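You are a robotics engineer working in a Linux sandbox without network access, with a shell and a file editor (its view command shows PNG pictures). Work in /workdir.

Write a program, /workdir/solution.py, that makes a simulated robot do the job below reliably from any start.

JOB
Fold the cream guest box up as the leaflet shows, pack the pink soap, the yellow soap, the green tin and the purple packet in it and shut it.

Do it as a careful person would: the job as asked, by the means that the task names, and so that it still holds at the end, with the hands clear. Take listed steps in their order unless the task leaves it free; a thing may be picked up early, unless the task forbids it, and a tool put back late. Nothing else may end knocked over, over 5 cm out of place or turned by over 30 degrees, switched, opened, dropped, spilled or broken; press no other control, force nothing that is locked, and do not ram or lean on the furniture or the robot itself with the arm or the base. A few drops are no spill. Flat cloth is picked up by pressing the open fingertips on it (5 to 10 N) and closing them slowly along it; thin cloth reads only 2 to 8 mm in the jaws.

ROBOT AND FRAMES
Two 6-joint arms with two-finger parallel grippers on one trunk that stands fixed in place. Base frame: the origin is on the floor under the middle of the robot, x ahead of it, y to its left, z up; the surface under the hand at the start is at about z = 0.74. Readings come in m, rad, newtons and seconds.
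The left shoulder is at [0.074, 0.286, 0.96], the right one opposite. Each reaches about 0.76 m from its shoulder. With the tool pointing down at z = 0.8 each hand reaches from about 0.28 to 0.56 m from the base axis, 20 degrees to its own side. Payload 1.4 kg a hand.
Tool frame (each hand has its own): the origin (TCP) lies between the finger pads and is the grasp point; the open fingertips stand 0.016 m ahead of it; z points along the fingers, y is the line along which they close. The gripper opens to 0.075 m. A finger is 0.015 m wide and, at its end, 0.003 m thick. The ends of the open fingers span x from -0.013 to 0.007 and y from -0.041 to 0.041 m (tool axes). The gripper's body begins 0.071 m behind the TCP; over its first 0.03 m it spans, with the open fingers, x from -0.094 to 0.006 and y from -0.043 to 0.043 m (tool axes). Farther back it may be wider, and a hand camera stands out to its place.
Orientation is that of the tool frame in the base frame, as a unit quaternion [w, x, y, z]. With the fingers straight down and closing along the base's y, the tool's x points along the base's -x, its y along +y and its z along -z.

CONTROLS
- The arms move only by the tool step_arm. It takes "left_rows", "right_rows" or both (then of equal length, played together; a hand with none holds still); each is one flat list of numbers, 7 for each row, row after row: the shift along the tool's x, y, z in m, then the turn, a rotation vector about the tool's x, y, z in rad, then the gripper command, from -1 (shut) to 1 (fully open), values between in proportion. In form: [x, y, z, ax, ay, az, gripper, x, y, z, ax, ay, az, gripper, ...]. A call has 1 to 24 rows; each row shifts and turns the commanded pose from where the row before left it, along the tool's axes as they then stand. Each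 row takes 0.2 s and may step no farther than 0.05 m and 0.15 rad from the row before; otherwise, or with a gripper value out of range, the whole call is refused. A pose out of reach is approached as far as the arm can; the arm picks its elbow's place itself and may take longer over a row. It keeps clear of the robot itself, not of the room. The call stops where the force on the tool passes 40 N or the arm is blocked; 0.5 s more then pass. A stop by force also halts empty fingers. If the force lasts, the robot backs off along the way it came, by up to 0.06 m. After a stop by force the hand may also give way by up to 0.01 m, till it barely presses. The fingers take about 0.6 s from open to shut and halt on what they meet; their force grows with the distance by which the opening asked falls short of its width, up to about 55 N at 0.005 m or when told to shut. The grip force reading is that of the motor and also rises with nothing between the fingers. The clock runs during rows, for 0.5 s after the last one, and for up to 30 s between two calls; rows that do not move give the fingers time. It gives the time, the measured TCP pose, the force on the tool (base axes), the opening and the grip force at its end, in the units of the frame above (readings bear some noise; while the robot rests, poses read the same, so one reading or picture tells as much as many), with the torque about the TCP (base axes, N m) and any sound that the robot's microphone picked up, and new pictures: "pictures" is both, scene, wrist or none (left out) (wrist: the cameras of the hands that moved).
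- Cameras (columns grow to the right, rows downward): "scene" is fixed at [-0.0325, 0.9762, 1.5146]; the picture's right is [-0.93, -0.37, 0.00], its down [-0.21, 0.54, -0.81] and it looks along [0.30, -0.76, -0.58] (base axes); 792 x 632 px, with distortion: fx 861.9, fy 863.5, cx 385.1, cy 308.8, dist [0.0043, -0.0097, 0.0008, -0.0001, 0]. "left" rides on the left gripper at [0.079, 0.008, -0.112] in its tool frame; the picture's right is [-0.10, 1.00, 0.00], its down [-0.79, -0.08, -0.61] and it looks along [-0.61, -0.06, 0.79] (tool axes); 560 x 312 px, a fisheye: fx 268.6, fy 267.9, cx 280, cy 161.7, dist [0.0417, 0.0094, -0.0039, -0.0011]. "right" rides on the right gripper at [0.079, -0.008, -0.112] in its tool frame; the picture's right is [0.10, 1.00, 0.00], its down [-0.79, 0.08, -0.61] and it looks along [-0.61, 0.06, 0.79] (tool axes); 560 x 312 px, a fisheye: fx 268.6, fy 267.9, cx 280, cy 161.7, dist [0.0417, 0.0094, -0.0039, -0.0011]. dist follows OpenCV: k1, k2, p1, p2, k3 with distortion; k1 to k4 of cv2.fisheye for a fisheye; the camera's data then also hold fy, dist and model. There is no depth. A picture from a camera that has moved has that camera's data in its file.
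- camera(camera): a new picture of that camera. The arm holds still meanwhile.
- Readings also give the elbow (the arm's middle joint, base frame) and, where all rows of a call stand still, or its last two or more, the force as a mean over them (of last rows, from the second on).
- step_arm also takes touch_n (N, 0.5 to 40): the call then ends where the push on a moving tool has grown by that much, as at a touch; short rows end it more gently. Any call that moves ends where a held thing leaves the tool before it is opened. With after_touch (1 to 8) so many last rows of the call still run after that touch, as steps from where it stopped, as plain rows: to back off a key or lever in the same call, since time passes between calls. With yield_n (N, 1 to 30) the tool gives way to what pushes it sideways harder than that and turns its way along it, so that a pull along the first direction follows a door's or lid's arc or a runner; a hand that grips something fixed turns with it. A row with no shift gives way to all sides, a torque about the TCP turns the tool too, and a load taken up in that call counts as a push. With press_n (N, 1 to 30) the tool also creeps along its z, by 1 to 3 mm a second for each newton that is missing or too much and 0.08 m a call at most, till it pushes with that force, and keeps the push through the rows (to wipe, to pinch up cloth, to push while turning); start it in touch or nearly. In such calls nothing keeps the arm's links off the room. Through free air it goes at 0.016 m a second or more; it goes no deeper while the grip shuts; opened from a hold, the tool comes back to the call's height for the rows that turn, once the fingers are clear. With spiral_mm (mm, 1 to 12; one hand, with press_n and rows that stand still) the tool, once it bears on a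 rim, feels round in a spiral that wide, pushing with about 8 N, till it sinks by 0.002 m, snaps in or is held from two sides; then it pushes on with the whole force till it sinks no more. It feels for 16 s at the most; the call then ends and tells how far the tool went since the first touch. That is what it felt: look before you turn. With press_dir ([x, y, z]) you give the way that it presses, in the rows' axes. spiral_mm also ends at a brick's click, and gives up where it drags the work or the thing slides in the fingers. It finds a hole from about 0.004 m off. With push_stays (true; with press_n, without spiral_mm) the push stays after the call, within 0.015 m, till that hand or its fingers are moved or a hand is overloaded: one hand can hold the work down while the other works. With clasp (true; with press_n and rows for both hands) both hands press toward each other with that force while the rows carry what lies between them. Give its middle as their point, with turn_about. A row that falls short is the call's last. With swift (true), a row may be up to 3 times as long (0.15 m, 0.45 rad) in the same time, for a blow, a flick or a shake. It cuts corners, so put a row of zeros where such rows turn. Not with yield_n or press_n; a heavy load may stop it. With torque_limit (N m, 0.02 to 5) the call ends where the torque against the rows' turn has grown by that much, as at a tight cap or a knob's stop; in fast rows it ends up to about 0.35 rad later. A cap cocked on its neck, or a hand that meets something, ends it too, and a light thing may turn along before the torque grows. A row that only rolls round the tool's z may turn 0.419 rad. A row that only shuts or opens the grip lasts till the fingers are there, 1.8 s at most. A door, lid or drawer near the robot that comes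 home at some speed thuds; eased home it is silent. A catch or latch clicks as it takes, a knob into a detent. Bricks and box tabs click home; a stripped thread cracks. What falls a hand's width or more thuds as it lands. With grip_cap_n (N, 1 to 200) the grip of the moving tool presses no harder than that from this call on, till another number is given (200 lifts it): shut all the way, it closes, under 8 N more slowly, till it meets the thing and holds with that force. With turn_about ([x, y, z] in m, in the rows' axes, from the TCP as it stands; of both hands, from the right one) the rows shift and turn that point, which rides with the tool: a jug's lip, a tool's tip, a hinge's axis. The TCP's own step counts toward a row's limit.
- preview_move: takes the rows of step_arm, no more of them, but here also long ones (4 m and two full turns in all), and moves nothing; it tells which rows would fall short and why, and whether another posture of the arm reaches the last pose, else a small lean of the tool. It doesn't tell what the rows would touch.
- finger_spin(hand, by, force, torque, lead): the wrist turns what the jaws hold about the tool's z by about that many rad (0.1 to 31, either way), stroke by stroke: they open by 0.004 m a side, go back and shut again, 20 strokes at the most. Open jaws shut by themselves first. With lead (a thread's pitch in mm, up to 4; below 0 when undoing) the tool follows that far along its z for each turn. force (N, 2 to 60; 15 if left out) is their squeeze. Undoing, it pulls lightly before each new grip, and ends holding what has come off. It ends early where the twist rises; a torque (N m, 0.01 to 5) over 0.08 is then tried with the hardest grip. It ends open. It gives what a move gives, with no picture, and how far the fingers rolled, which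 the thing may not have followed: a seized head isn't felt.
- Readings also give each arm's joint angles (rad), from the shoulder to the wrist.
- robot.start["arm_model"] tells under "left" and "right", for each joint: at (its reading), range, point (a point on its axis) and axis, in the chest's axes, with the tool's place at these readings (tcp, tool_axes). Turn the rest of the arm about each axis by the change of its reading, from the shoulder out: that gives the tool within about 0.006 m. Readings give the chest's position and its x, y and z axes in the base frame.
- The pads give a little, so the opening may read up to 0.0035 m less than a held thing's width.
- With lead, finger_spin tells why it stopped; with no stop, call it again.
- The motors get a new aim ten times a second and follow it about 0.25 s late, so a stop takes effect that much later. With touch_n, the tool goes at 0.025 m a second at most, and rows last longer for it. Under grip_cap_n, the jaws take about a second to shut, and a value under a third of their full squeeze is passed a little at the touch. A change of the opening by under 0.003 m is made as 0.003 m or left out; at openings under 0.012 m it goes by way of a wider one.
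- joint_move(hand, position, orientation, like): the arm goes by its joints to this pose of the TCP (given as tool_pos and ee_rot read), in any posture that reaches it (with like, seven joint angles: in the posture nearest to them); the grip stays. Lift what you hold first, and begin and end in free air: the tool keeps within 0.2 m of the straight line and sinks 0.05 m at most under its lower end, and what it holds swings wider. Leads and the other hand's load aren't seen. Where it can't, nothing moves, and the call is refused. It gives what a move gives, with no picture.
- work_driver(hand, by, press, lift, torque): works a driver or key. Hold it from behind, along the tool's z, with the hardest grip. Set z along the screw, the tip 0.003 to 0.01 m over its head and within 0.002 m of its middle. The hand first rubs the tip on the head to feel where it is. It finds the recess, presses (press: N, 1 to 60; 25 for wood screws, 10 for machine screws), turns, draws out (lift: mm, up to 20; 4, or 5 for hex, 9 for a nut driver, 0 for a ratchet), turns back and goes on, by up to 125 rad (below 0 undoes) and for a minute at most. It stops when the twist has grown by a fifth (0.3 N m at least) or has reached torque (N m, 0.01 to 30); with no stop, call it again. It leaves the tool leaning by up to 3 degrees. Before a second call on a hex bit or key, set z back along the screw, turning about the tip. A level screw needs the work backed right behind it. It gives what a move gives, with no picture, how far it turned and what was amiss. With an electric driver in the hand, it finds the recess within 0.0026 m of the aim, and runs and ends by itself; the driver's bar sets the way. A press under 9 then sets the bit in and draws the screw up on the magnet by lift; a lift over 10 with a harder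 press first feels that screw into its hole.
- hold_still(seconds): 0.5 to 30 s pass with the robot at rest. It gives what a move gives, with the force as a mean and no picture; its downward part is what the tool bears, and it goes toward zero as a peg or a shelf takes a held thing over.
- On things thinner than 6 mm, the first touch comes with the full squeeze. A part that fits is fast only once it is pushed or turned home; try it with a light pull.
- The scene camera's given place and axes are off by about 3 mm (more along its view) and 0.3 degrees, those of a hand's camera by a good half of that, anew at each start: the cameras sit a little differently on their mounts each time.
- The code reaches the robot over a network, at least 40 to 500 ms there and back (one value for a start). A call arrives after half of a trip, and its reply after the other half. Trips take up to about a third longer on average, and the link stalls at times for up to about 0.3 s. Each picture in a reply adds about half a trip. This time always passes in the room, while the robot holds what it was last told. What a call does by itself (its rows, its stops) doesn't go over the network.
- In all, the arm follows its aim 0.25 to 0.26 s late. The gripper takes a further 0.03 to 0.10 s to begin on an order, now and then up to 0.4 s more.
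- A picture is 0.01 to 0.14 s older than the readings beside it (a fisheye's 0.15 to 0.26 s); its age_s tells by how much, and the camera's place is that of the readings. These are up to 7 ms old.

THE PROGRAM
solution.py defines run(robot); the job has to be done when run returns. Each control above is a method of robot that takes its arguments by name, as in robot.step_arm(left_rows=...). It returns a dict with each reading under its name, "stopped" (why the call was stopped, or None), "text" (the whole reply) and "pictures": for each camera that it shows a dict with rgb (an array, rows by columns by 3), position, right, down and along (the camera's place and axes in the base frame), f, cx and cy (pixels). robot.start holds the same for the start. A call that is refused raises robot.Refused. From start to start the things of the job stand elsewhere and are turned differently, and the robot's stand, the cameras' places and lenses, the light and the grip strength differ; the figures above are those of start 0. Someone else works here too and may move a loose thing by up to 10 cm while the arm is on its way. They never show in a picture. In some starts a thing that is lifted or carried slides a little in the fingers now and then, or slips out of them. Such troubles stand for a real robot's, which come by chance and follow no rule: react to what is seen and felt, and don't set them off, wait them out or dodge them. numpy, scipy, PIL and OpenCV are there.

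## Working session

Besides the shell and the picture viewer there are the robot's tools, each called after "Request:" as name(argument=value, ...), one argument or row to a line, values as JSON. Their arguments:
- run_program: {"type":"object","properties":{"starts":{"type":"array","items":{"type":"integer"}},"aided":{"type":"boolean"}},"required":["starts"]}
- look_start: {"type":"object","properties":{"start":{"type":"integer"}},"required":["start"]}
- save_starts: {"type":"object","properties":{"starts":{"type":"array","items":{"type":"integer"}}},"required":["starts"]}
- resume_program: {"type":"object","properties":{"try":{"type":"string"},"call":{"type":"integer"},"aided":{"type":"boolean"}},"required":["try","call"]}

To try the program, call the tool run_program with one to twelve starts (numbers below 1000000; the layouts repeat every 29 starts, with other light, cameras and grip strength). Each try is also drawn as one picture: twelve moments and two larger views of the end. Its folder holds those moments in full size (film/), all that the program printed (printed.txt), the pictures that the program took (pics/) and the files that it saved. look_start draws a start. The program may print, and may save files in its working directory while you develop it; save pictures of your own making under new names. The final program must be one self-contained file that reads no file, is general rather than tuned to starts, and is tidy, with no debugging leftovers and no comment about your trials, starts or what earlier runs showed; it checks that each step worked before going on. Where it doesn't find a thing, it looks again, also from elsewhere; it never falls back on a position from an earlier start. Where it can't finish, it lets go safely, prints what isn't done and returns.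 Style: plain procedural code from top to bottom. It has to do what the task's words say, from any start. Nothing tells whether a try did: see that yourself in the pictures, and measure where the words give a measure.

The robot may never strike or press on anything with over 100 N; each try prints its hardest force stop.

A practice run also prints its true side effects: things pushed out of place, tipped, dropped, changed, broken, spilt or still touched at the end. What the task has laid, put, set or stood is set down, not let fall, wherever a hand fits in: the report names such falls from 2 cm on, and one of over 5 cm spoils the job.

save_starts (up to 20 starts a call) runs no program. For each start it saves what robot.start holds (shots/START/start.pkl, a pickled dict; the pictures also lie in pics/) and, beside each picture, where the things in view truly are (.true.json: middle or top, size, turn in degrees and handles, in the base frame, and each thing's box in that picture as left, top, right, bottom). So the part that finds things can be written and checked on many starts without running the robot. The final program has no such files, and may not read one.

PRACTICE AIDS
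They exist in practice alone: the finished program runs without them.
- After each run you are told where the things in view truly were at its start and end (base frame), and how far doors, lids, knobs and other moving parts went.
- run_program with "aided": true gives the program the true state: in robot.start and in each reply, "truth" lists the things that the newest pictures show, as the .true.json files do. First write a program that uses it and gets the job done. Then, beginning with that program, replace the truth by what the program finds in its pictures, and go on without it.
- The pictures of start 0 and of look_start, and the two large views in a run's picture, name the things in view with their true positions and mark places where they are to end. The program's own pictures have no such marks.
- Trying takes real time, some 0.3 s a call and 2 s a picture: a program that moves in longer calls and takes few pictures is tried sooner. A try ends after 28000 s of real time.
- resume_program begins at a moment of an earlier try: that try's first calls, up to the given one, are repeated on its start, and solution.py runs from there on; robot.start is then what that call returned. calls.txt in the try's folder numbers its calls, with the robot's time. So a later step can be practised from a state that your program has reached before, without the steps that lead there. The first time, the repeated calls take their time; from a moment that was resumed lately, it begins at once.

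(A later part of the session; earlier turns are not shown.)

View /workdir/v/all0.jpg

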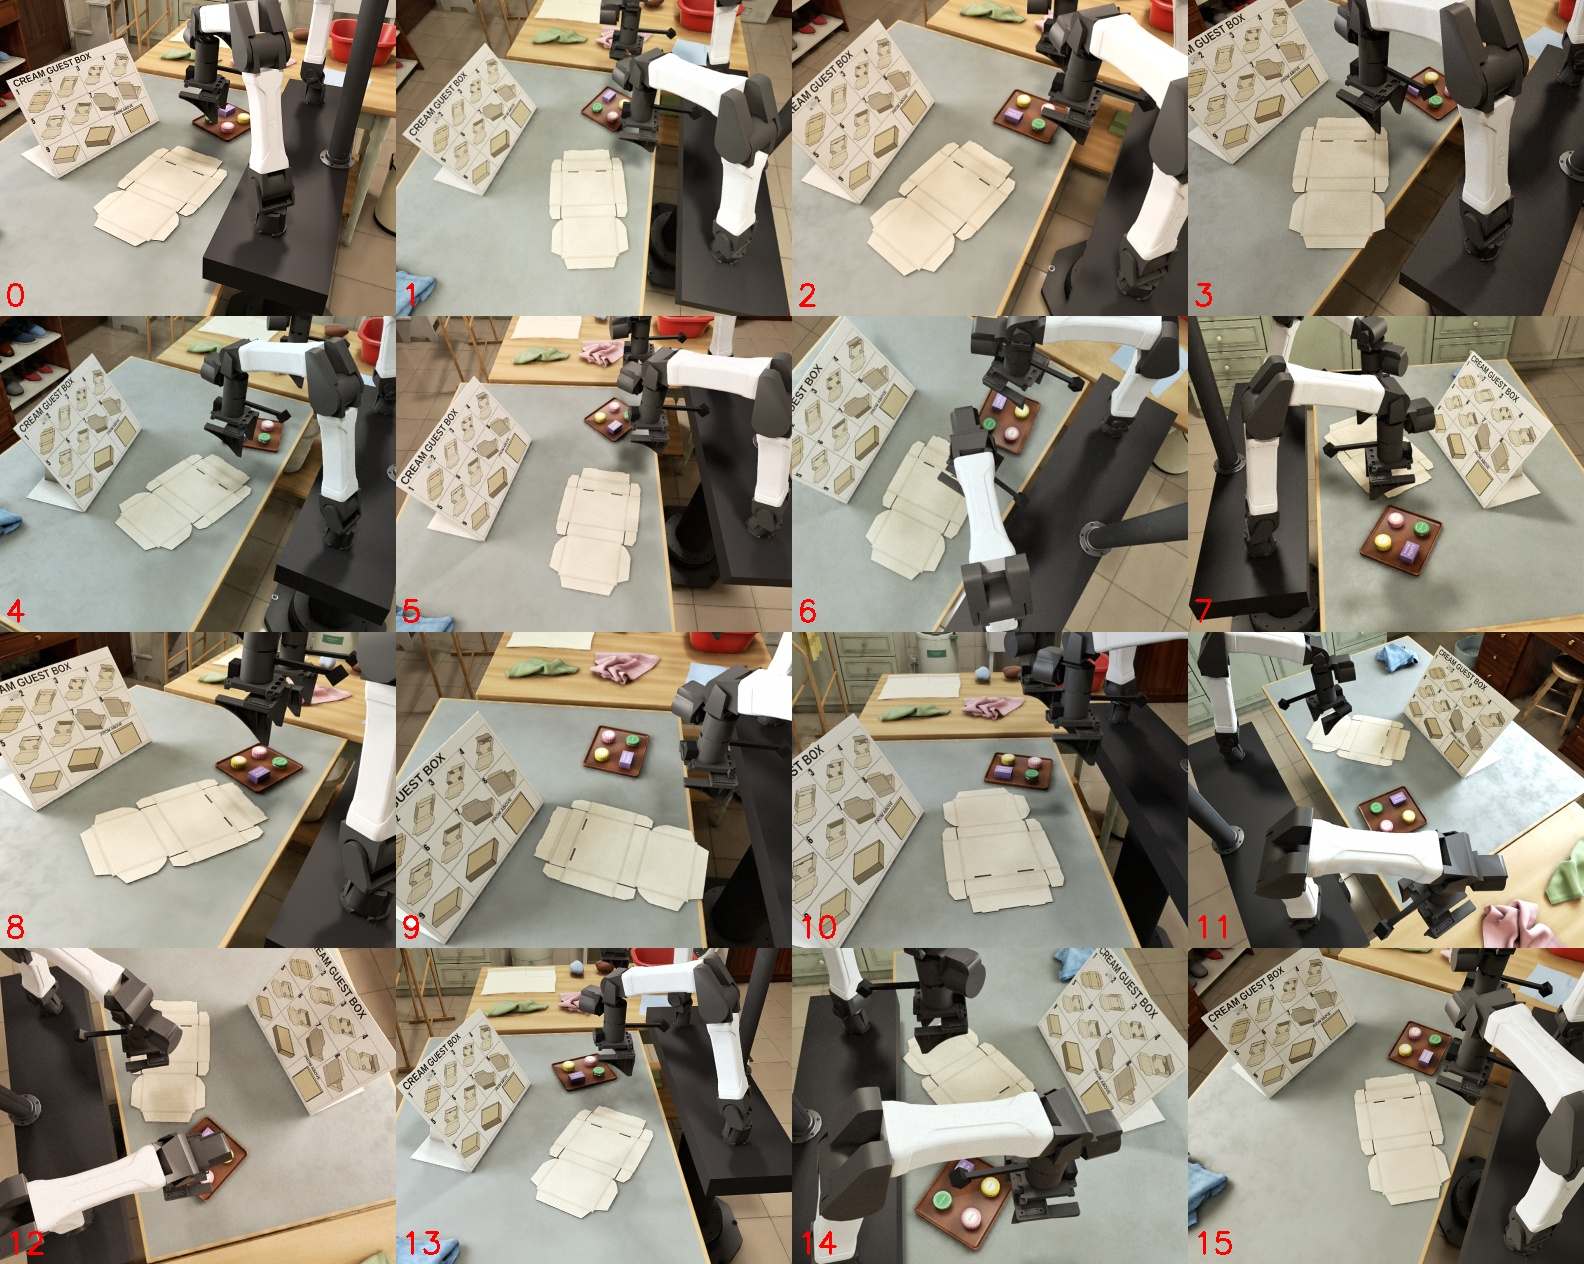

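View /workdir/v/all1.jpg

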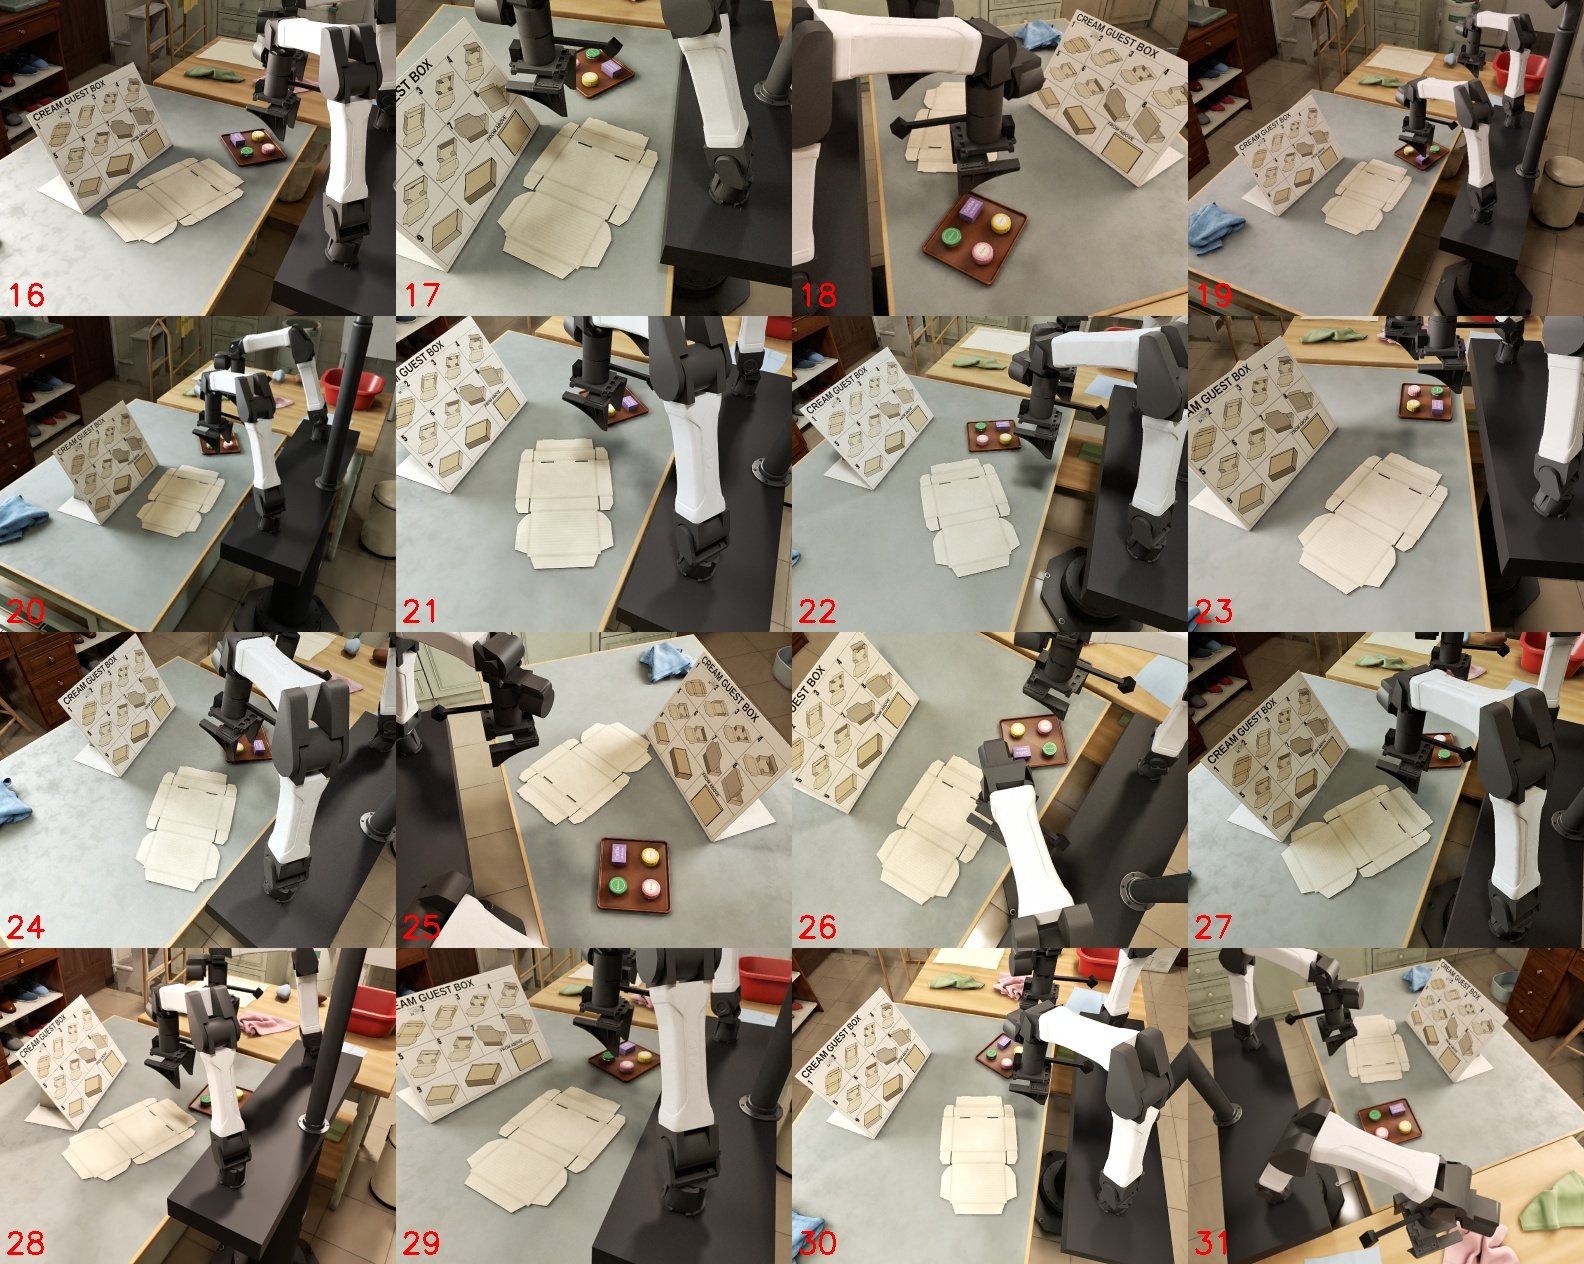

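```bash
cd /workdir; which gcc g++ cc clang; pip list 2>/dev/null | head -40; mkdir -p dev; cat > dev/base.py <<'E'
import numpy as np, cv2, time, pickle
from scipy.spatial.transform import Rotation as Rot
np.set_printoptions(precision=4, suppress=True, linewidth=200)
S = {}
def quat(q): return Rot.from_quat([q[1], q[2], q[3], q[0]]).as_matrix()
def rv(v): return Rot.from_rotvec(v).as_matrix()
def rz(d): return rv([0, 0, np.radians(d)])
def ry(d): return rv([0, np.radians(d), 0])
def rx(d): return rv([np.radians(d), 0, 0])
DOWN = np.diag([-1., 1, -1])
def pose(h):
    r = S['r']; return np.array(r[h + '_tool_pos']), quat(r[h + '_ee_rot'])
def init(robot):
    S['robot'] = robot; S['r'] = robot.start
    S['cmd'] = {h: pose(h) for h in ('left', 'right')}
    S['grip'] = {h: float(np.clip(robot.start[h + '_gripper_width'] / 0.0375 - 1, -1, 1)) for h in ('left', 'right')}
def rows_to(h, p, R, g, n):
    p0, R0 = S['cmd'][h]; out = []
    w = Rot.from_matrix(R0.T @ R).as_rotvec() / n
    for i in range(n):
        Ri = R0 @ rv(w * i)
        out.append(list(Ri.T @ (p - p0) / n) + list(w) + [g])
    return out
def move(h, p=None, R=None, g=None, step=0.04, ang=0.14, **kw):
    p0, R0 = S['cmd'][h]
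    p = p0 if p is None else np.array(p, float); R = R0 if R is None else R
    if g is not None: S['grip'][h] = g
    n = int(max(1, np.ceil(np.linalg.norm(p - p0) / step), np.ceil(Rot.from_matrix(R0.T @ R).magnitude() / ang)))
    rows = rows_to(h, p, R, S['grip'][h], n)
    for i in range(0, n, 24):
        S['r'] = S['robot'].step_arm(**{h + '_rows': [float(x) for r in rows[i:i + 24] for x in r]}, **kw)
    S['cmd'][h] = (p, R)
    return S['r']
def show(h, tag=''):
    p, R = pose(h); pc, Rc = S['cmd'][h]; r = S['r']
    print(tag, h, 't', r['time_s'], 'p', p * 1000, 'err', np.round((p - pc) * 1000, 1), 'rot', np.round(np.degrees(Rot.from_matrix(R @ Rc.T).as_rotvec()), 1), 'F', r[h + '_wrist_force'], 'w', r[h + '_gripper_width'], r['stopped'])
E
cat > dev/e1.py <<'E'
def run(robot):
    init(robot)
    print(robot.start.keys()); print([a for a in dir(robot) if not a.startswith('_')])
    t=time.time()
    r=move('left',[0.35,0.15,0.95],DOWN); print(r['text']); print(r.keys()); show('left'); print(time.time()-t)
    for i in range(2):
        move('left'); show('left','zero')
    for d in ([0.002,0,0],[0.002,0,0],[0.002,0,0],[-0.002,0,0],[-0.002,0,0],[-0.002,0,0],[-0.004,0,0],[-0.004,0,0],[0,0,0.004],[0,0,0.004],[0,0,0.004],[0,0,0.004],[0,0,-0.004],[0,0,-0.004],[0,0,-0.004],[0,0,-0.004],[0,-0.004,0],[0,-0.004,0],[0,-0.004,0],[0,-0.004,0]):
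        move('left',S['cmd']['left'][0]+d); show('left',str(d))
    print(time.time()-t)
    print(robot.preview_move(left_rows=[0.0,0,0.05,0,0,0,1, -0.5,0,0,0,0,0,1]))
    r=robot.camera(camera='left'); print(r.keys(), r['text'][:600]); print(time.time()-t)
    move('right',[0.35,-0.08,0.92],rz(90)@ry(-50)@DOWN); show('right')
    move('left',[0.35,0.02,0.88],DOWN,g=1); show('left')
    robot.camera(camera='right')
    move('left',R=rz(-90)@DOWN); show('left')
    robot.camera(camera='right')
    move('left',g=0); show('left')
    robot.camera(camera='right');robot.camera(camera='left')
    move('left',g=-1); show('left')
    robot.camera(camera='right');robot.camera(camera='left');robot.camera(camera='scene')
    print(time.time()-t)
E
cat dev/base.py dev/e1.py > solution.py
```

```text
which: no gcc in (/usr/local/sbin:/usr/local/bin:/usr/sbin:/usr/bin:/sbin:/bin)
which: no g++ in (/usr/local/sbin:/usr/local/bin:/usr/sbin:/usr/bin:/sbin:/bin)
which: no cc in (/usr/local/sbin:/usr/local/bin:/usr/sbin:/usr/bin:/sbin:/bin)
which: no clang in (/usr/local/sbin:/usr/local/bin:/usr/sbin:/usr/bin:/sbin:/bin)
```

Request:
run_program(
  starts=[0],
  aided=true,
)

```text
start 0: the program ran to its end; ended at 43 s after 37 calls; force stops 0; side effects: none; picture: runs/003_start0/film.png
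truly, at the start (base frame, m): cream guest box middle [0.377, 0.099, 0.741], turned -10.0 degrees; pink soap middle [0.31, -0.202, 0.756], turned -114.0 degrees; cream guest box inside top [0.377, 0.101, 0.743], turned -10.0 degrees; yellow soap middle [0.277, -0.279, 0.756], turned -114.0 degrees; green tin middle [0.38, -0.232, 0.755], turned -114.0 degrees; purple packet middle [0.346, -0.309, 0.756], turned -114.0 degrees; cream guest box left front ear middle [0.257, 0.032, 0.741], turned to -0.0 degrees (shut 90.0, open 0.0); cream guest box left side middle [0.272, 0.118, 0.741], turned to 0.0 degrees (shut 90.0, open 0.0); cream guest box front wall middle [0.362, 0.014, 0.741], turned to -0.0 degrees (shut 90.0, open 0.0); cream guest box wall top middle [0.358, -0.008, 0.741], turned to -0.0 degrees (shut 90.0, open 0.0); cream guest box inner wall middle [0.354, -0.03, 0.741], turned to 0.0 degrees (shut 90.0, open 0.0); cherry wood tray middle [0.328, -0.256, 0.746], turned -114.0 degrees; cream guest box left back ear middle [0.287, 0.202, 0.741], turned to 0.0 degrees (shut 90.0, open 0.0); cream guest box back wall middle [0.392, 0.184, 0.741], turned to -0.0 degrees (shut 90.0, open 0.0); cream guest box right front ear middle [0.466, -0.005, 0.741], turned to -0.0 degrees (shut 90.0, open 0.0); cream guest box right side middle [0.481, 0.081, 0.741], turned to 0.0 degrees (shut 90.0, open 0.0)
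truly, at the end (base frame, m): cream guest box middle [0.377, 0.099, 0.741], turned -10.0 degrees; pink soap middle [0.31, -0.202, 0.756], turned -114.0 degrees; cream guest box inside top [0.377, 0.101, 0.743], turned -10.0 degrees; yellow soap middle [0.277, -0.279, 0.756], turned -114.0 degrees; green tin middle [0.38, -0.232, 0.755], turned -114.0 degrees; purple packet middle [0.346, -0.309, 0.756], turned -114.0 degrees; cream guest box front wall middle [0.362, 0.014, 0.741], turned to -0.0 degrees (shut 90.0, open 0.0); cream guest box wall top middle [0.358, -0.008, 0.741], turned to -0.0 degrees (shut 90.0, open 0.0); cream guest box inner wall middle [0.354, -0.03, 0.741], turned to 0.0 degrees (shut 90.0, open 0.0); cream guest box left front ear middle [0.257, 0.032, 0.741], turned to -0.0 degrees (shut 90.0, open 0.0); cream guest box right front ear middle [0.466, -0.005, 0.741], turned to -0.0 degrees (shut 90.0, open 0.0); cream guest box left side middle [0.272, 0.118, 0.741], turned to 0.0 degrees (shut 90.0, open 0.0); cream guest box right side middle [0.481, 0.081, 0.741], turned to 0.0 degrees (shut 90.0, open 0.0); cream guest box back wall middle [0.392, 0.184, 0.741], turned to -0.0 degrees (shut 90.0, open 0.0); cream guest box left back ear middle [0.287, 0.202, 0.741], turned to 0.0 degrees (shut 90.0, open 0.0); cream guest box right back ear middle [0.496, 0.165, 0.741], turned to 0.0 degrees (shut 90.0, open 0.0)
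truly, parts that move: cream guest box left front ear turns from 90 (shut) to 0 (open) degrees: -0 at the start, -0 to -0 on the way, -0 at the end; cream guest box left side turns from 90 (shut) to 0 (open) degrees: 0 at the start, 0 to 0 on the way, 0 at the end; cream guest box front wall turns from 90 (shut) to 0 (open) degrees: -0 at the start, -0 to -0 on the way, -0 at the end; cream guest box wall top turns from 90 (shut) to 0 (open) degrees: -0 at the start, -0 to -0 on the way, -0 at the end; cream guest box inner wall turns from 90 (shut) to 0 (open) degrees: 0 at the start, 0 to 0 on the way, 0 at the end; cream guest box left back ear turns from 90 (shut) to 0 (open) degrees: 0 at the start, 0 to 0 on the way, 0 at the end; cream guest box back wall turns from 90 (shut) to 0 (open) degrees: -0 at the start, -0 to -0 on the way, -0 at the end; cream guest box right front ear turns from 90 (shut) to 0 (open) degrees: -0 at the start, -0 to -0 on the way, -0 at the end
': [0.292, 0.114, 0.741], 'now': 0.0, 'shut_open': [90.0, 0.0]}, {'name': 'cream guest box back wall', 'centre': [0.392, 0.184, 0.741], 'moves': 'turns', 'axis': [0.98, -0.17, 0.0], 'pivot': [0.388, 0.165, 0.741], 'now': -0.0, 'shut_open': [90.0, 0.0]}, {'name': 'cream guest box left back ear', 'centre': [0.287, 0.202, 0.741], 'handles': [[0.298, 0.217, 0.741]], 'moves': 'turns', 'axis': [0.98, -0.17, 0.0], 'pivot': [0.283, 0.18, 0.741], 'now': 0.0, 'shut_open': [90.0, 0.0]}, {'name': 'cream guest box front wall', 'centre': [0.362, 0.014, 0.741], 'moves': 'turns', 'axis': [-0.98, 0.17, 0.0], 'pivot': [0.365, 0.034, 0.741], 'now': -0.0, 'shut_open': [90.0, 0.0]}, {'name': 'cream guest box left front ear', 'centre': [0.257, 0.032, 0.741], 'handles': [[0.262, 0.012, 0.741]], 'moves': 'turns', 'axis':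 [-0.98, 0.17, 0.0], 'pivot': [0.261, 0.056, 0.741], 'now': -0.0, 'shut_open': [90.0, 0.0]}, {'name': 'cream guest box wall top', 'centre': [0.358, -0.008, 0.741], 'moves': 'turns', 'axis': [-0.98, 0.17, 0.0], 'pivot': [0.358, -0.005, 0.741], 'now': -0.0, 'shut_open': [90.0, 0.0]}, {'name': 'cream guest box lid', 'centre': [0.406, 0.264, 0.741], 'moves': 'turns', 'axis': [0.98, -0.17, 0.0], 'pivot': [0.395, 0.203, 0.741], 'now': 0.0, 'shut_open': [90.0, 0.0]}, {'name': 'cream guest box right side', 'centre': [0.481, 0.081, 0.741], 'moves': 'turns', 'axis': [-0.17, -0.98, 0.0], 'pivot': [0.462, 0.084, 0.741], 'now': 0.0, 'shut_open': [90.0, 0.0]}, {'name': 'cherry wood tray', 'centre': [0.328, -0.256, 0.746], 'size': [0.19, 0.17, 0.012], 'yaw': -114.0, 'tilt': 0, 'foot_top_z': [0.74, 0.752]}, {'name': 'cream guest box left lid wing', 'centre': [0.311, 0.283, 0.741], 'handles': [[0.304, 0.293, 0.741]], 'moves': 'turns', 'axis': [0.17, 0.98, 0.0], 'pivot': [0.325, 0.278, 0.741], 'now': 0.0, 'shut_open': [90.0, 0.0]}], 'pictures': {}}
dict_keys(['stopped', 'text', 'taken', 'truth', 'pictures']) taken
22.486843585968018
 right t 31.2 p [350.6 -81.5 920.4] err [ 0.6 -1.5  0.4] rot [-0.2  0.1 -0.6] F [0.0, -1.2, 1.1] w 0.075 None
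 left t 32.9 p [349.5  21.  881.6] err [-0.5  1.   1.6] rot [-0.1  0.1 -0.2] F [-2.5, 3.1, -0.5] w 0.075 None
 left t 35.6 p [359.9  26.7 880.1] err [9.9 6.7 0.1] rot [-0.3 -1.4 58.4] F [1.8, 2.2, -1.9] w 0.0748 None
 left t 37.7 p [352.5  19.1 880.2] err [ 2.5 -0.9  0.2] rot [-0.6 -0.8 56.5] F [0.0, 1.6, 0.1] w 0.0377 None
 left t 40.5 p [350.7  20.5 880.6] err [0.7 0.5 0.6] rot [-0.1 -0.3 56. ] F [1.2, -0.3, -0.1] w 0.0 None
38.45876693725586
```

```bash
cd /workdir; ls runs/003_start0 runs/003_start0/*/; cut -c1-700 runs/003_start0/printed.txt; head -5 runs/003_start0/calls.txt; python3 - <<'E'
import cv2,glob,numpy as np
f=sorted(glob.glob('runs/003_start0/pics/*right.png'))[1:]+sorted(glob.glob('runs/003_start0/pics/*left.png'))[2:]
print(f)
ims=[cv2.resize(cv2.imread(x)[::-1,::-1],None,fx=1.4,fy=1.4) for x in f][:6]
cv2.imwrite('v/a.jpg',np.vstack([np.hstack(ims[i:i+2]) for i in range(0,6,2)]))
E
```

```text
runs/003_start0:
calls.txt
film
film.png
pics
printed.txt
solution.py

runs/003_start0/film/:
00_0s.png
01_6s.png
02_6s.png
03_12s.png
04_17s.png
05_23s.png
06_23s.png
07_31s.png
08_38s.png
09_42s.png
10_42s.png
11_43s.png

runs/003_start0/pics/:
000_left.json
000_left.png
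000_right.json
000_right.png
000_scene.json
000_scene.png
029_left.json
029_left.png
033_right.json
033_right.png
035_right.json
035_right.png
038_right.json
038_right.png
039_left.json
039_left.png
041_right.json
041_right.png
042_left.json
042_left.png
043_scene.json
043_scene.png
dict_keys(['stopped', 'text', 'time_s', 'left_tool_pos', 'left_ee_rot', 'left_wrist_force', 'left_ft_torque', 'left_gripper_width', 'left_gripper_force', 'left_joint angles', 'left_elbow', 'right_tool_pos', 'right_ee_rot', 'right_wrist_force', 'right_ft_torque', 'right_gripper_width', 'right_gripper_force', 'right_joint angles', 'right_elbow', 'chest position', 'chest axes', 'truth', 'pictures', 'arm_model'])
['Refused', 'start']
time_s: 1.6
left_tool_pos: [0.3495, 0.1502, 0.9508]
left_ee_rot: [0.001, -0.001, 1.0, 0.001]
left_wrist_force: [-3.4, 1.6, -0.4]
left_ft_torque: [0.02, -0.02, 0.05]
left_gripper_width: 0.075
left_gripper_force: 0.1
left_joint angles: [0.422, 0.361, 0.0, 1.511, 1.267, 1.574, 0.424]
left_elbow: [0.1631, 0.2529, 1.2069]
right_tool_pos: [0.304, -0.3018, 0.9968]
right_ee_rot: [-0.008, -0.004, 1.0, 0.003]
right_wrist_force: [-0.7, 0.8, -0.4]
right_ft_torque: [0.03, -0.01, -0.02]
right_gripper_width: 0.075
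right_gripper_force: 0.0
right_joint angles: [-0.007, 0.075, 0.0, 1.684, 1.398, 1.567, -0.016]
right_elbow: [0.1001, -0.3, 1.223]
left joints allow a turn about the tool's z of: [2.618, -1.571]
chest position: [-0.0, -0.0001, 0.96]
chest axes: [[1.0, 0.0, 0.0], [0.0, 1.0, 0.0], [0.0, 0.0, 1.0]]
dict_keys(['stopped', 'text', 'time_s', 'left_tool_pos', 'left_ee_rot', 'left_wrist_force', 'left_ft_torque', 'left_gripper_width', 'left_gripper_force', 'left_joint angles', 'left_elbow', 'right_tool_pos', 'right_ee_rot', 'right_wrist_force', 'right_ft_torque', 'right_gripper_width', 'right_gripper_force', 'right_joint angles', 'right_elbow', "left joints allow a turn about the tool's z of", 'chest position', 'chest axes', 'truth', 'pictures'])
 left t 1.6 p [349.5 150.2 950.8] err [-0.5  0.2  0.8] rot [ 0.1 -0.1  0.1] F [-3.4, 1.6, -0.4] w 0.075 None
1.2611663341522217
zero left t 2.7 p [349.6 149.9 950.7] err [-0.4 -0.1  0.7] rot [ 0.1 -0.2  0.1] F [-1.6, 0.8, -0.3] w 0.075 None
zero left t 3.8 p [349.6 149.9 950.7] err [-0.4 -0.1  0.7] rot [ 0.1 -0.2  0.1] F [-1.5, 0.3, -0.3] w 0.075 None
[0.002, 0, 0] left t 5.0 p [351.2 150.1 950.7] err [-0.8  0.1  0.7] rot [ 0.1 -0.2  0. ] F [-1.4, 0.1, -0.3] w 0.075 None
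[0.002, 0, 0] left t 6.1 p [353.  150.1 949.8] err [-1.   0.1 -0.2] rot [ 0.1 -0.1  0. ] F [-3.6, 1.7, -2.1] w 0.075 None
[0.002, 0, 0] left t 7.2 p [355.2 149.5 950.7] err [-0.8 -0.5  0.7] rot [ 0.1 -0.2  0. ] F [-1.1, 0.7, -0.6] w 0.075 None
[-0.002, 0, 0] left t 8.4 p [354.5 150.  950.2] err [0.5 0.  0.2] rot [ 0.1 -0.1  0. ] F [0.3, -1.7, 0.5] w 0.075 None
[-0.002, 0, 0] left t 9.5 p [352.9 150.3 949.1] err [ 0.9  0.3 -0.9] rot [0.3 0.2 0. ] F [0.9, -1.0, 0.8] w 0.075 None
[-0.002, 0, 0] left t 10.7 p [351.3 151.5 948.7] err [ 1.3  1.5 -1.3] rot [0.3 0.2 0. ] F [2.7, -2.0, 0.1] w 0.075 None
[-0.004, 0, 0] left t 11.9 p [346.8 151.8 948.6] err [ 0.8  1.8 -1.4] rot [ 0.3  0.2 -0.2] F [3.6, -3.3, 0.5] w 0.075 None
[-0.004, 0, 0] left t 13.0 p [342.7 151.7 948.3] err [ 0.7  1.7 -1.7] rot [ 0.3  0.2 -0.1] F [1.0, -1.3, 0.3] w 0.075 None
[0, 0, 0.004] left t 14.1 p [341.7 152.3 950.3] err [-0.3  2.3 -3.7] rot [ 0.3  0.3 -0.1] F [0.9, 0.2, 0.0] w 0.075 None
[0, 0, 0.004] left t 15.3 p [342.  151.6 954.2] err [ 0.   1.6 -3.8] rot [ 0.3  0.3 -0.1] F [-0.3, 0.2, -1.0] w 0.075 None
[0, 0, 0.004] left t 16.4 p [342.4 151.7 958.3] err [ 0.4  1.7 -3.7] rot [ 0.3  0.3 -0.2] F [-0.3, 0.4, 0.1] w 0.075 None
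[0, 0, 0.004] left t 17.5 p [342.9 151.5 962.6] err [ 0.9  1.5 -3.4] rot [ 0.3  0.3 -0.2] F [-0.2, 0.2, -0.3] w 0.075 None
[0, 0, -0.004] left t 18.6 p [343.4 151.3 960.5] err [ 1.4  1.3 -1.5] rot [ 0.2  0.1 -0.1] F [1.3, -1.5, 0.1] w 0.075 None
[0, 0, -0.004] left t 19.7 p [342.9 151.8 957. ] err [ 0.9  1.8 -1. ] rot [ 0.2  0.2 -0.1] F [1.2, -1.2, 0.2] w 0.075 None
[0, 0, -0.004] left t 20.8 p [342.9 151.5 953.5] err [ 0.9  1.5 -0.5] rot [ 0.2  0.1 -0.1] F [0.9, -0.3, -0.3] w 0.075 None
[0, 0, -0.004] left t 22.0 p [342.9 151.1 950.2] err [0.9 1.1 0.2] rot [ 0.2  0.  -0.1] F [0.4, 0.2, 1.1] w 0.075 None
[0, -0.004, 0] left t 23.1 p [341.5 148.3 950.4] err [-0.5  2.3  0.4] rot [ 0.2  0.  -0.2] F [-1.9, 0.4, -0.6] w 0.075 None
[0, -0.004, 0] left t 24.3 p [341.3 143.8 949.9] err [-0.7  1.8 -0.1] rot [ 0.1  0.  -0.2] F [-0.4, 1.8, -0.8] w 0.075 None
[0, -0.004, 0] left t 25.5 p [341.9 140.  950.4] err [-0.1  2.   0.4] rot [ 0.  -0.2 -0.2] F [-0.7, 0.9, -0.7] w 0.075 None
[0, -0.004, 0] left t 26.6 p [341.9 135.5 949.8] err [-0.1  1.5 -0.2] rot [ 0.  -0.1 -0.2] F [-3.5, 2.3, -0.5] w 0.075 None
21.220927715301514
{'stopped': None, 'text': 'left hand would fall short: row 2 (row 2: joint 4 at its end (1 is at the shoulder); short by 0.356 m and 0.0 rad; no clear posture reaches the last pose from here)', 'left hand would fall short': 'row 2 (row 2: joint 4 at its end (1 is at the shoulder); short by 0.356 m and 0.0 rad; no clear posture reaches the last pose from here)', 'truth': [{'name': 'cream guest box', 'centre': [0.377, 0.099, 0.741], 'size': [0.173, 0.133, 0.003], 'yaw': -10.0, 'tilt': 0, 'foot_top_z': [0.74, 0.743]}, {'name': 'pink soap', 'centre': [0.31, -0.202, 0.756], 'size': [0.043, 0.043, 0.022], 'yaw': -114.0, 'tilt': 0, 'foot_top_z': [0.745, 0.767]}, {'name': 'cream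 guest box inside', '
dict_keys(['stopped', 'text', 'taken', 'truth', 'pictures']) taken
22.486843585968018
 right t 31.2 p [350.6 -81.5 920.4] err [ 0.6 -1.5  0.4] rot [-0.2  0.1 -0.6] F [0.0, -1.2, 1.1] w 0.075 None
 left t 32.9 p [349.5  21.  881.6] err [-0.5  1.   1.6] rot [-0.1  0.1 -0.2] F [-2.5, 3.1, -0.5] w 0.075 None
 left t 35.6 p [359.9  26.7 880.1] err [9.9 6.7 0.1] rot [-0.3 -1.4 58.4] F [1.8, 2.2, -1.9] w 0.0748 None
 left t 37.7 p [352.5  19.1 880.2] err [ 2.5 -0.9  0.2] rot [-0.6 -0.8 56.5] F [0.0, 1.6, 0.1] w 0.0377 None
 left t 40.5 p [350.7  20.5 880.6] err [0.7 0.5 0.6] rot [-0.1 -0.3 56. ] F [1.2, -0.3, -0.1] w 0.0 None
38.45876693725586
1 1.6 s step_arm
2 2.7 s step_arm
3 3.8 s step_arm
4 5.0 s step_arm
5 6.1 s step_arm
['runs/003_start0/pics/033_right.png', 'runs/003_start0/pics/035_right.png', 'runs/003_start0/pics/038_right.png', 'runs/003_start0/pics/041_right.png', 'runs/003_start0/pics/039_left.png', 'runs/003_start0/pics/042_left.png']
```

View /workdir/v/a.jpg

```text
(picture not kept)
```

```bash
cd /workdir; cat > dev/vis0.py <<'E'
import numpy as np, cv2, json, pickle
def project(cam, P):
    P=np.asarray(P,float)
    R=np.array([cam['right'],cam['down'],cam['along']]); q=(P-np.array(cam['position']))@R.T
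    d=cam['dist']
    if cam['model']=='fisheye':
        r=np.hypot(q[...,0],q[...,1])+1e-12; th=np.arctan2(r,q[...,2]); t2=th*th
        s=th*(1+t2*(d[0]+t2*(d[1]+t2*(d[2]+t2*d[3]))))/r
        x,y=q[...,0]*s,q[...,1]*s
    else:
        a,b=q[...,0]/q[...,2],q[...,1]/q[...,2]; r2=a*a+b*b; k=1+r2*(d[0]+r2*(d[1]+r2*d[4]))
        x=a*k+2*d[2]*a*b+d[3]*(r2+2*a*a); y=b*k+d[2]*(r2+2*b*b)+2*d[3]*a*b
    return np.stack([cam['f']*x+cam['cx'],cam['fy']*y+cam['cy']],-1)
def truth(s):
    th={}
    for c in ('scene','left','right'):
        for t in json.load(open(f'/workdir/shots/{s}/pics/000_{c}.true.json'))['things']: th[t['name']]=t
    return th
def start(s): return pickle.load(open(f'/workdir/shots/{s}/start.pkl','rb'))
E
python3 - <<'E'
import sys; sys.path.insert(0,'dev')
from vis0 import *
K=3
xs=np.arange(-140,140,1/K); ys=np.arange(-170,275,1/K)
X,Y=np.meshgrid(xs,ys)
ims=[]
for s in [0,1,2,5,8,9,10,17,21,23,25,29,30,15,27]:
    cam=start(s)['pictures']['scene']; b=truth(s)['cream guest box']; a=np.radians(b['yaw'])
    P=np.stack([b['centre'][0]+(X*np.cos(a)-Y*np.sin(a))/1e3,b['centre'][1]+(X*np.sin(a)+Y*np.cos(a))/1e3,0*X+0.7428],-1)
    uv=project(cam,P).astype(np.float32)
    g=cv2.remap(cam['rgb'],uv[...,0],uv[...,1],cv2.INTER_CUBIC)[...,0].astype(np.float32)
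    g=g/np.median(g[400:900,250:600]); ims.append(g); ims.append(g[:,::-1].copy())
    print(s,cam['rgb'].shape,cam['model'],cam['f'],cam['position'])
ref=np.mean(ims,0)
hp=lambda g:cv2.GaussianBlur(g,(0,0),2)-cv2.GaussianBlur(g,(0,0),25)
for it in range(2):
    out=[]
    for g in ims:
        M=np.eye(2,3,dtype=np.float32)
        for bl in (10,1):
            _,M=cv2.findTransformECC(cv2.GaussianBlur(hp(ref),(0,0),bl),cv2.GaussianBlur(hp(g),(0,0),bl),M,cv2.MOTION_EUCLIDEAN,(3,30,1e-5))
        out.append(cv2.warpAffine(g,M,g.shape[::-1],flags=cv2.INTER_LINEAR|cv2.WARP_INVERSE_MAP,borderMode=cv2.BORDER_REPLICATE))
    ref=np.mean(out,0)
np.save('v/ref.npy',ref)
im=cv2.cvtColor(np.clip((ref-0.5)*450,0,255).astype(np.uint8),cv2.COLOR_GRAY2BGR)[:,420:]
im=cv2.resize(im,None,fx=2,fy=2,interpolation=cv2.INTER_CUBIC)
for x in range(0,140,10):
    for y in range(-170,275,10):
        cv2.circle(im,(x*6,(y+170)*6),1,(0,0,255),-1)
for y in range(-170,275,10): cv2.putText(im,str(y),(2,(y+170)*6+4),0,0.45,(255,0,0),1)
for x in range(10,140,10):
    for y in (12,1350): cv2.putText(im,str(x),(x*6-10,y),0,0.45,(255,0,0),1)
cv2.imwrite('v/a.png',np.hstack([im[:1335],im[1335:]]))
E
```

```text
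0 (632, 792, 3) radial 861.9 [-0.0325  0.9762  1.5146]
1 (632, 792, 3) radial 577.4 [0.3523 0.573  1.6011]
2 (632, 792, 3) radial 743.8 [0.2178 0.663  1.6008]
5 (632, 792, 3) radial 600.3 [0.4902 0.6699 1.5932]
8 (632, 792, 3) radial 759.4 [0.0908 0.7372 1.3437]
9 (632, 792, 3) radial 770.9 [0.513  0.6222 1.5717]
10 (632, 792, 3) radial 763.0 [0.5305 0.8023 1.375 ]
17 (632, 792, 3) radial 827.2 [0.2164 0.7932 1.462 ]
21 (632, 792, 3) radial 704.6 [0.1179 0.6602 1.4666]
23 (632, 792, 3) radial 718.1 [0.3701 0.7966 1.4519]
25 (632, 792, 3) radial 861.9 [ 0.2853 -0.6124  1.6846]
29 (632, 792, 3) radial 719.7 [0.0592 0.6908 1.3335]
30 (632, 792, 3) radial 577.2 [0.3312 0.5675 1.6022]
15 (632, 792, 3) radial 651.3 [0.308  0.506  1.6418]
27 (632, 792, 3) radial 648.7 [0.2086 0.5951 1.5286]
```

View /workdir/v/a.png

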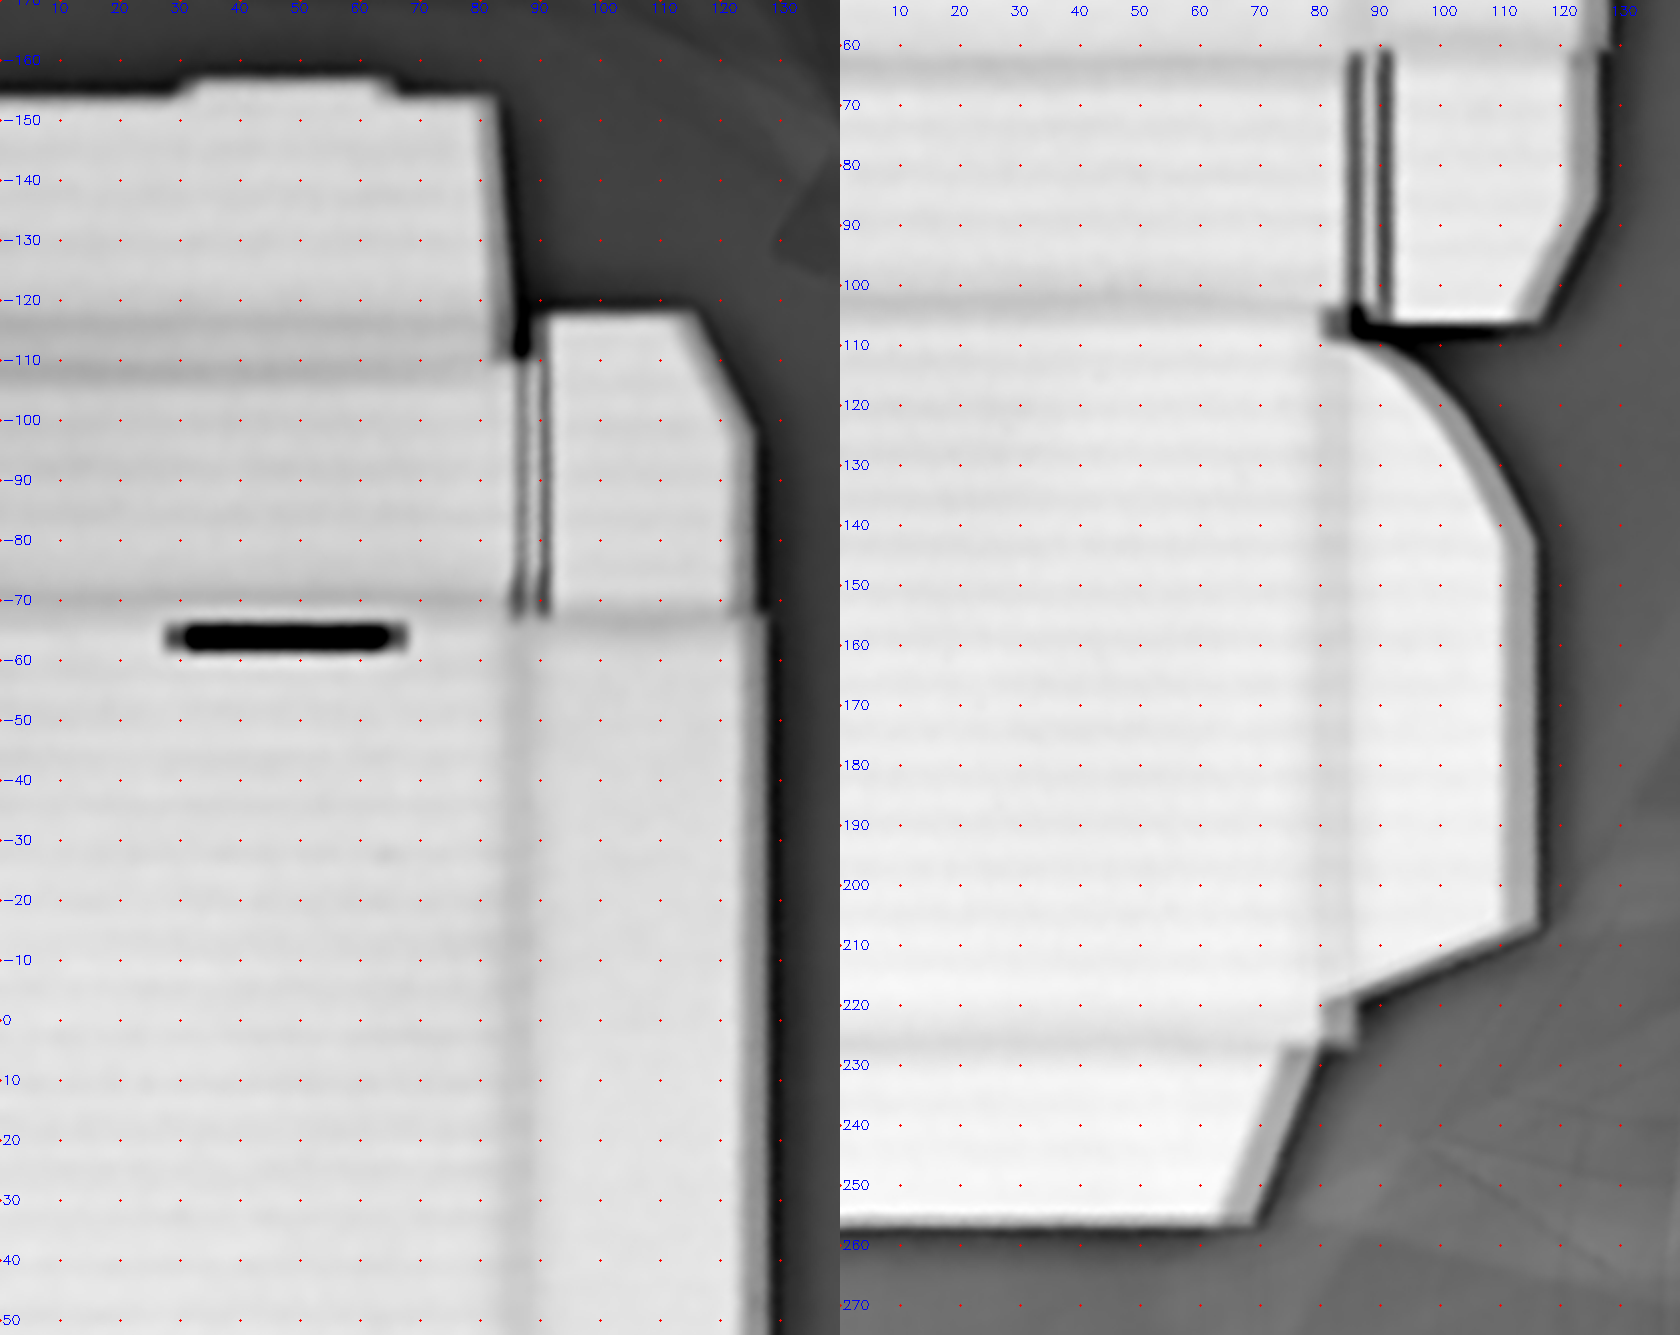

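```bash
cd /workdir; cat > dev/kin.py <<'E'
JN = [0, 1, 3, 4, 5, 6]
def skew(a): return np.array([[0, -a[2], a[1]], [a[2], 0, -a[0]], [-a[1], a[0], 0]])
def load_arms(st):
    arms = {}
    c = np.array(st['chest position']); A = np.array(st['chest axes']).T
    for h, m in st['arm_model'].items():
        ax = np.array(m['axis'])[JN] @ A.T; ax /= np.linalg.norm(ax, axis=1)[:, None]
        K = np.array([skew(a) for a in ax])
        arms[h] = dict(at=np.array(m['at'])[JN], rng=np.array(m['range'])[JN], pt=np.array(m['point'])[JN] @ A.T + c, ax=ax, K=K, K2=K @ K,
                       tcp=A @ np.array(m['tcp']) + c, R=Rot.from_matrix(A @ np.array(m['tool_axes']).T).as_matrix())
    return arms
def fk(arm, q):
    R = np.eye(3); t = np.zeros(3); pts = []; axs = []
    d = q - arm['at']
    E = np.eye(3) + np.sin(d)[:, None, None] * arm['K'] + (1 - np.cos(d))[:, None, None] * arm['K2']
    for i in range(6):
        p = R @ arm['pt'][i] + t
        pts.append(p); axs.append(R @ arm['ax'][i])
        R = R @ E[i]; t = p - R @ arm['pt'][i]
    return R @ arm['tcp'] + t, R @ arm['R'], np.array(pts), np.array(axs)
def ik(arm, p, R, q):
    q = np.array(q, float)
    for it in range(60):
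        p1, R1, pts, axs = fk(arm, q)
        e = np.r_[p - p1, 0.2 * Rot.from_matrix(R @ R1.T).as_rotvec()]
        if np.linalg.norm(e) < 2e-5: break
        J = np.vstack([np.cross(axs, p1 - pts).T, 0.2 * axs.T])
        dq = np.linalg.solve(J.T @ J + 1e-5 * np.eye(6), J.T @ e)
        q = q + dq * min(1, 0.4 / np.abs(dq).max())
    margin = min((q - arm['rng'][:, 0]).min(), (arm['rng'][:, 1] - q).min())
    return q, (margin if np.linalg.norm(e) < 1e-3 else -9)
Q0 = np.array([0, 0.5, 1.3, 1.0, 1.57, 0])
E
cat > dev/e2.py <<'E'
def run(robot):
    init(robot); arms=load_arms(robot.start)
    b=[t for t in robot.start['truth'] if t['name']=='cream guest box'][0]
    c=np.array(b['centre']); rng=np.random.default_rng(1); data=[]
    for h,o,sg in (('left','right',1),('right','left',-1)):
        move(o,[0.3,-0.4*sg,0.97],DOWN)
        move(h,g=1)
        n=0
        while n<20:
            mid=np.degrees(np.arctan2(c[1]-0.3*sg,c[0]-0.06))
            R=rz(mid)@ry(rng.uniform(-45,10))@rx(rng.uniform(-30,30))@rz(rng.uniform(-90,90))@DOWN
            look=c+np.r_[rng.uniform(-0.03,0.03,2),0]
            d=R@np.array([-0.35,0,0.93]); camp=look-d*rng.uniform(0.2,0.33)
            p=camp-R@np.array([0.079,0,-0.112])
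            if p[2]<0.79 or -d[2]<0.65: continue
            p0,R0=S['cmd'][h]; w=Rot.from_matrix(R0.T@R).as_rotvec(); q=np.array(S['r'][h+'_joint angles'])[JN]; ok=True
            for s in np.linspace(0.1,1,10):
                q,m=ik(arms[h],p0+s*(p-p0),R0@rv(w*s),q); ok&=m>0.06
            if not ok: continue
            move(h,p,R)
            r=robot.step_arm(**{h+'_rows':[0,0,0,0,0,0,1.]*2},pictures='wrist'); S['r']=r; show(h); n+=1
            data.append((h,S['cmd'][h],r))
    pickle.dump((robot.start,data),open('cal.pkl','wb'))
E
cat dev/base.py dev/kin.py dev/e2.py > solution.py
```

```text
(no output)
```

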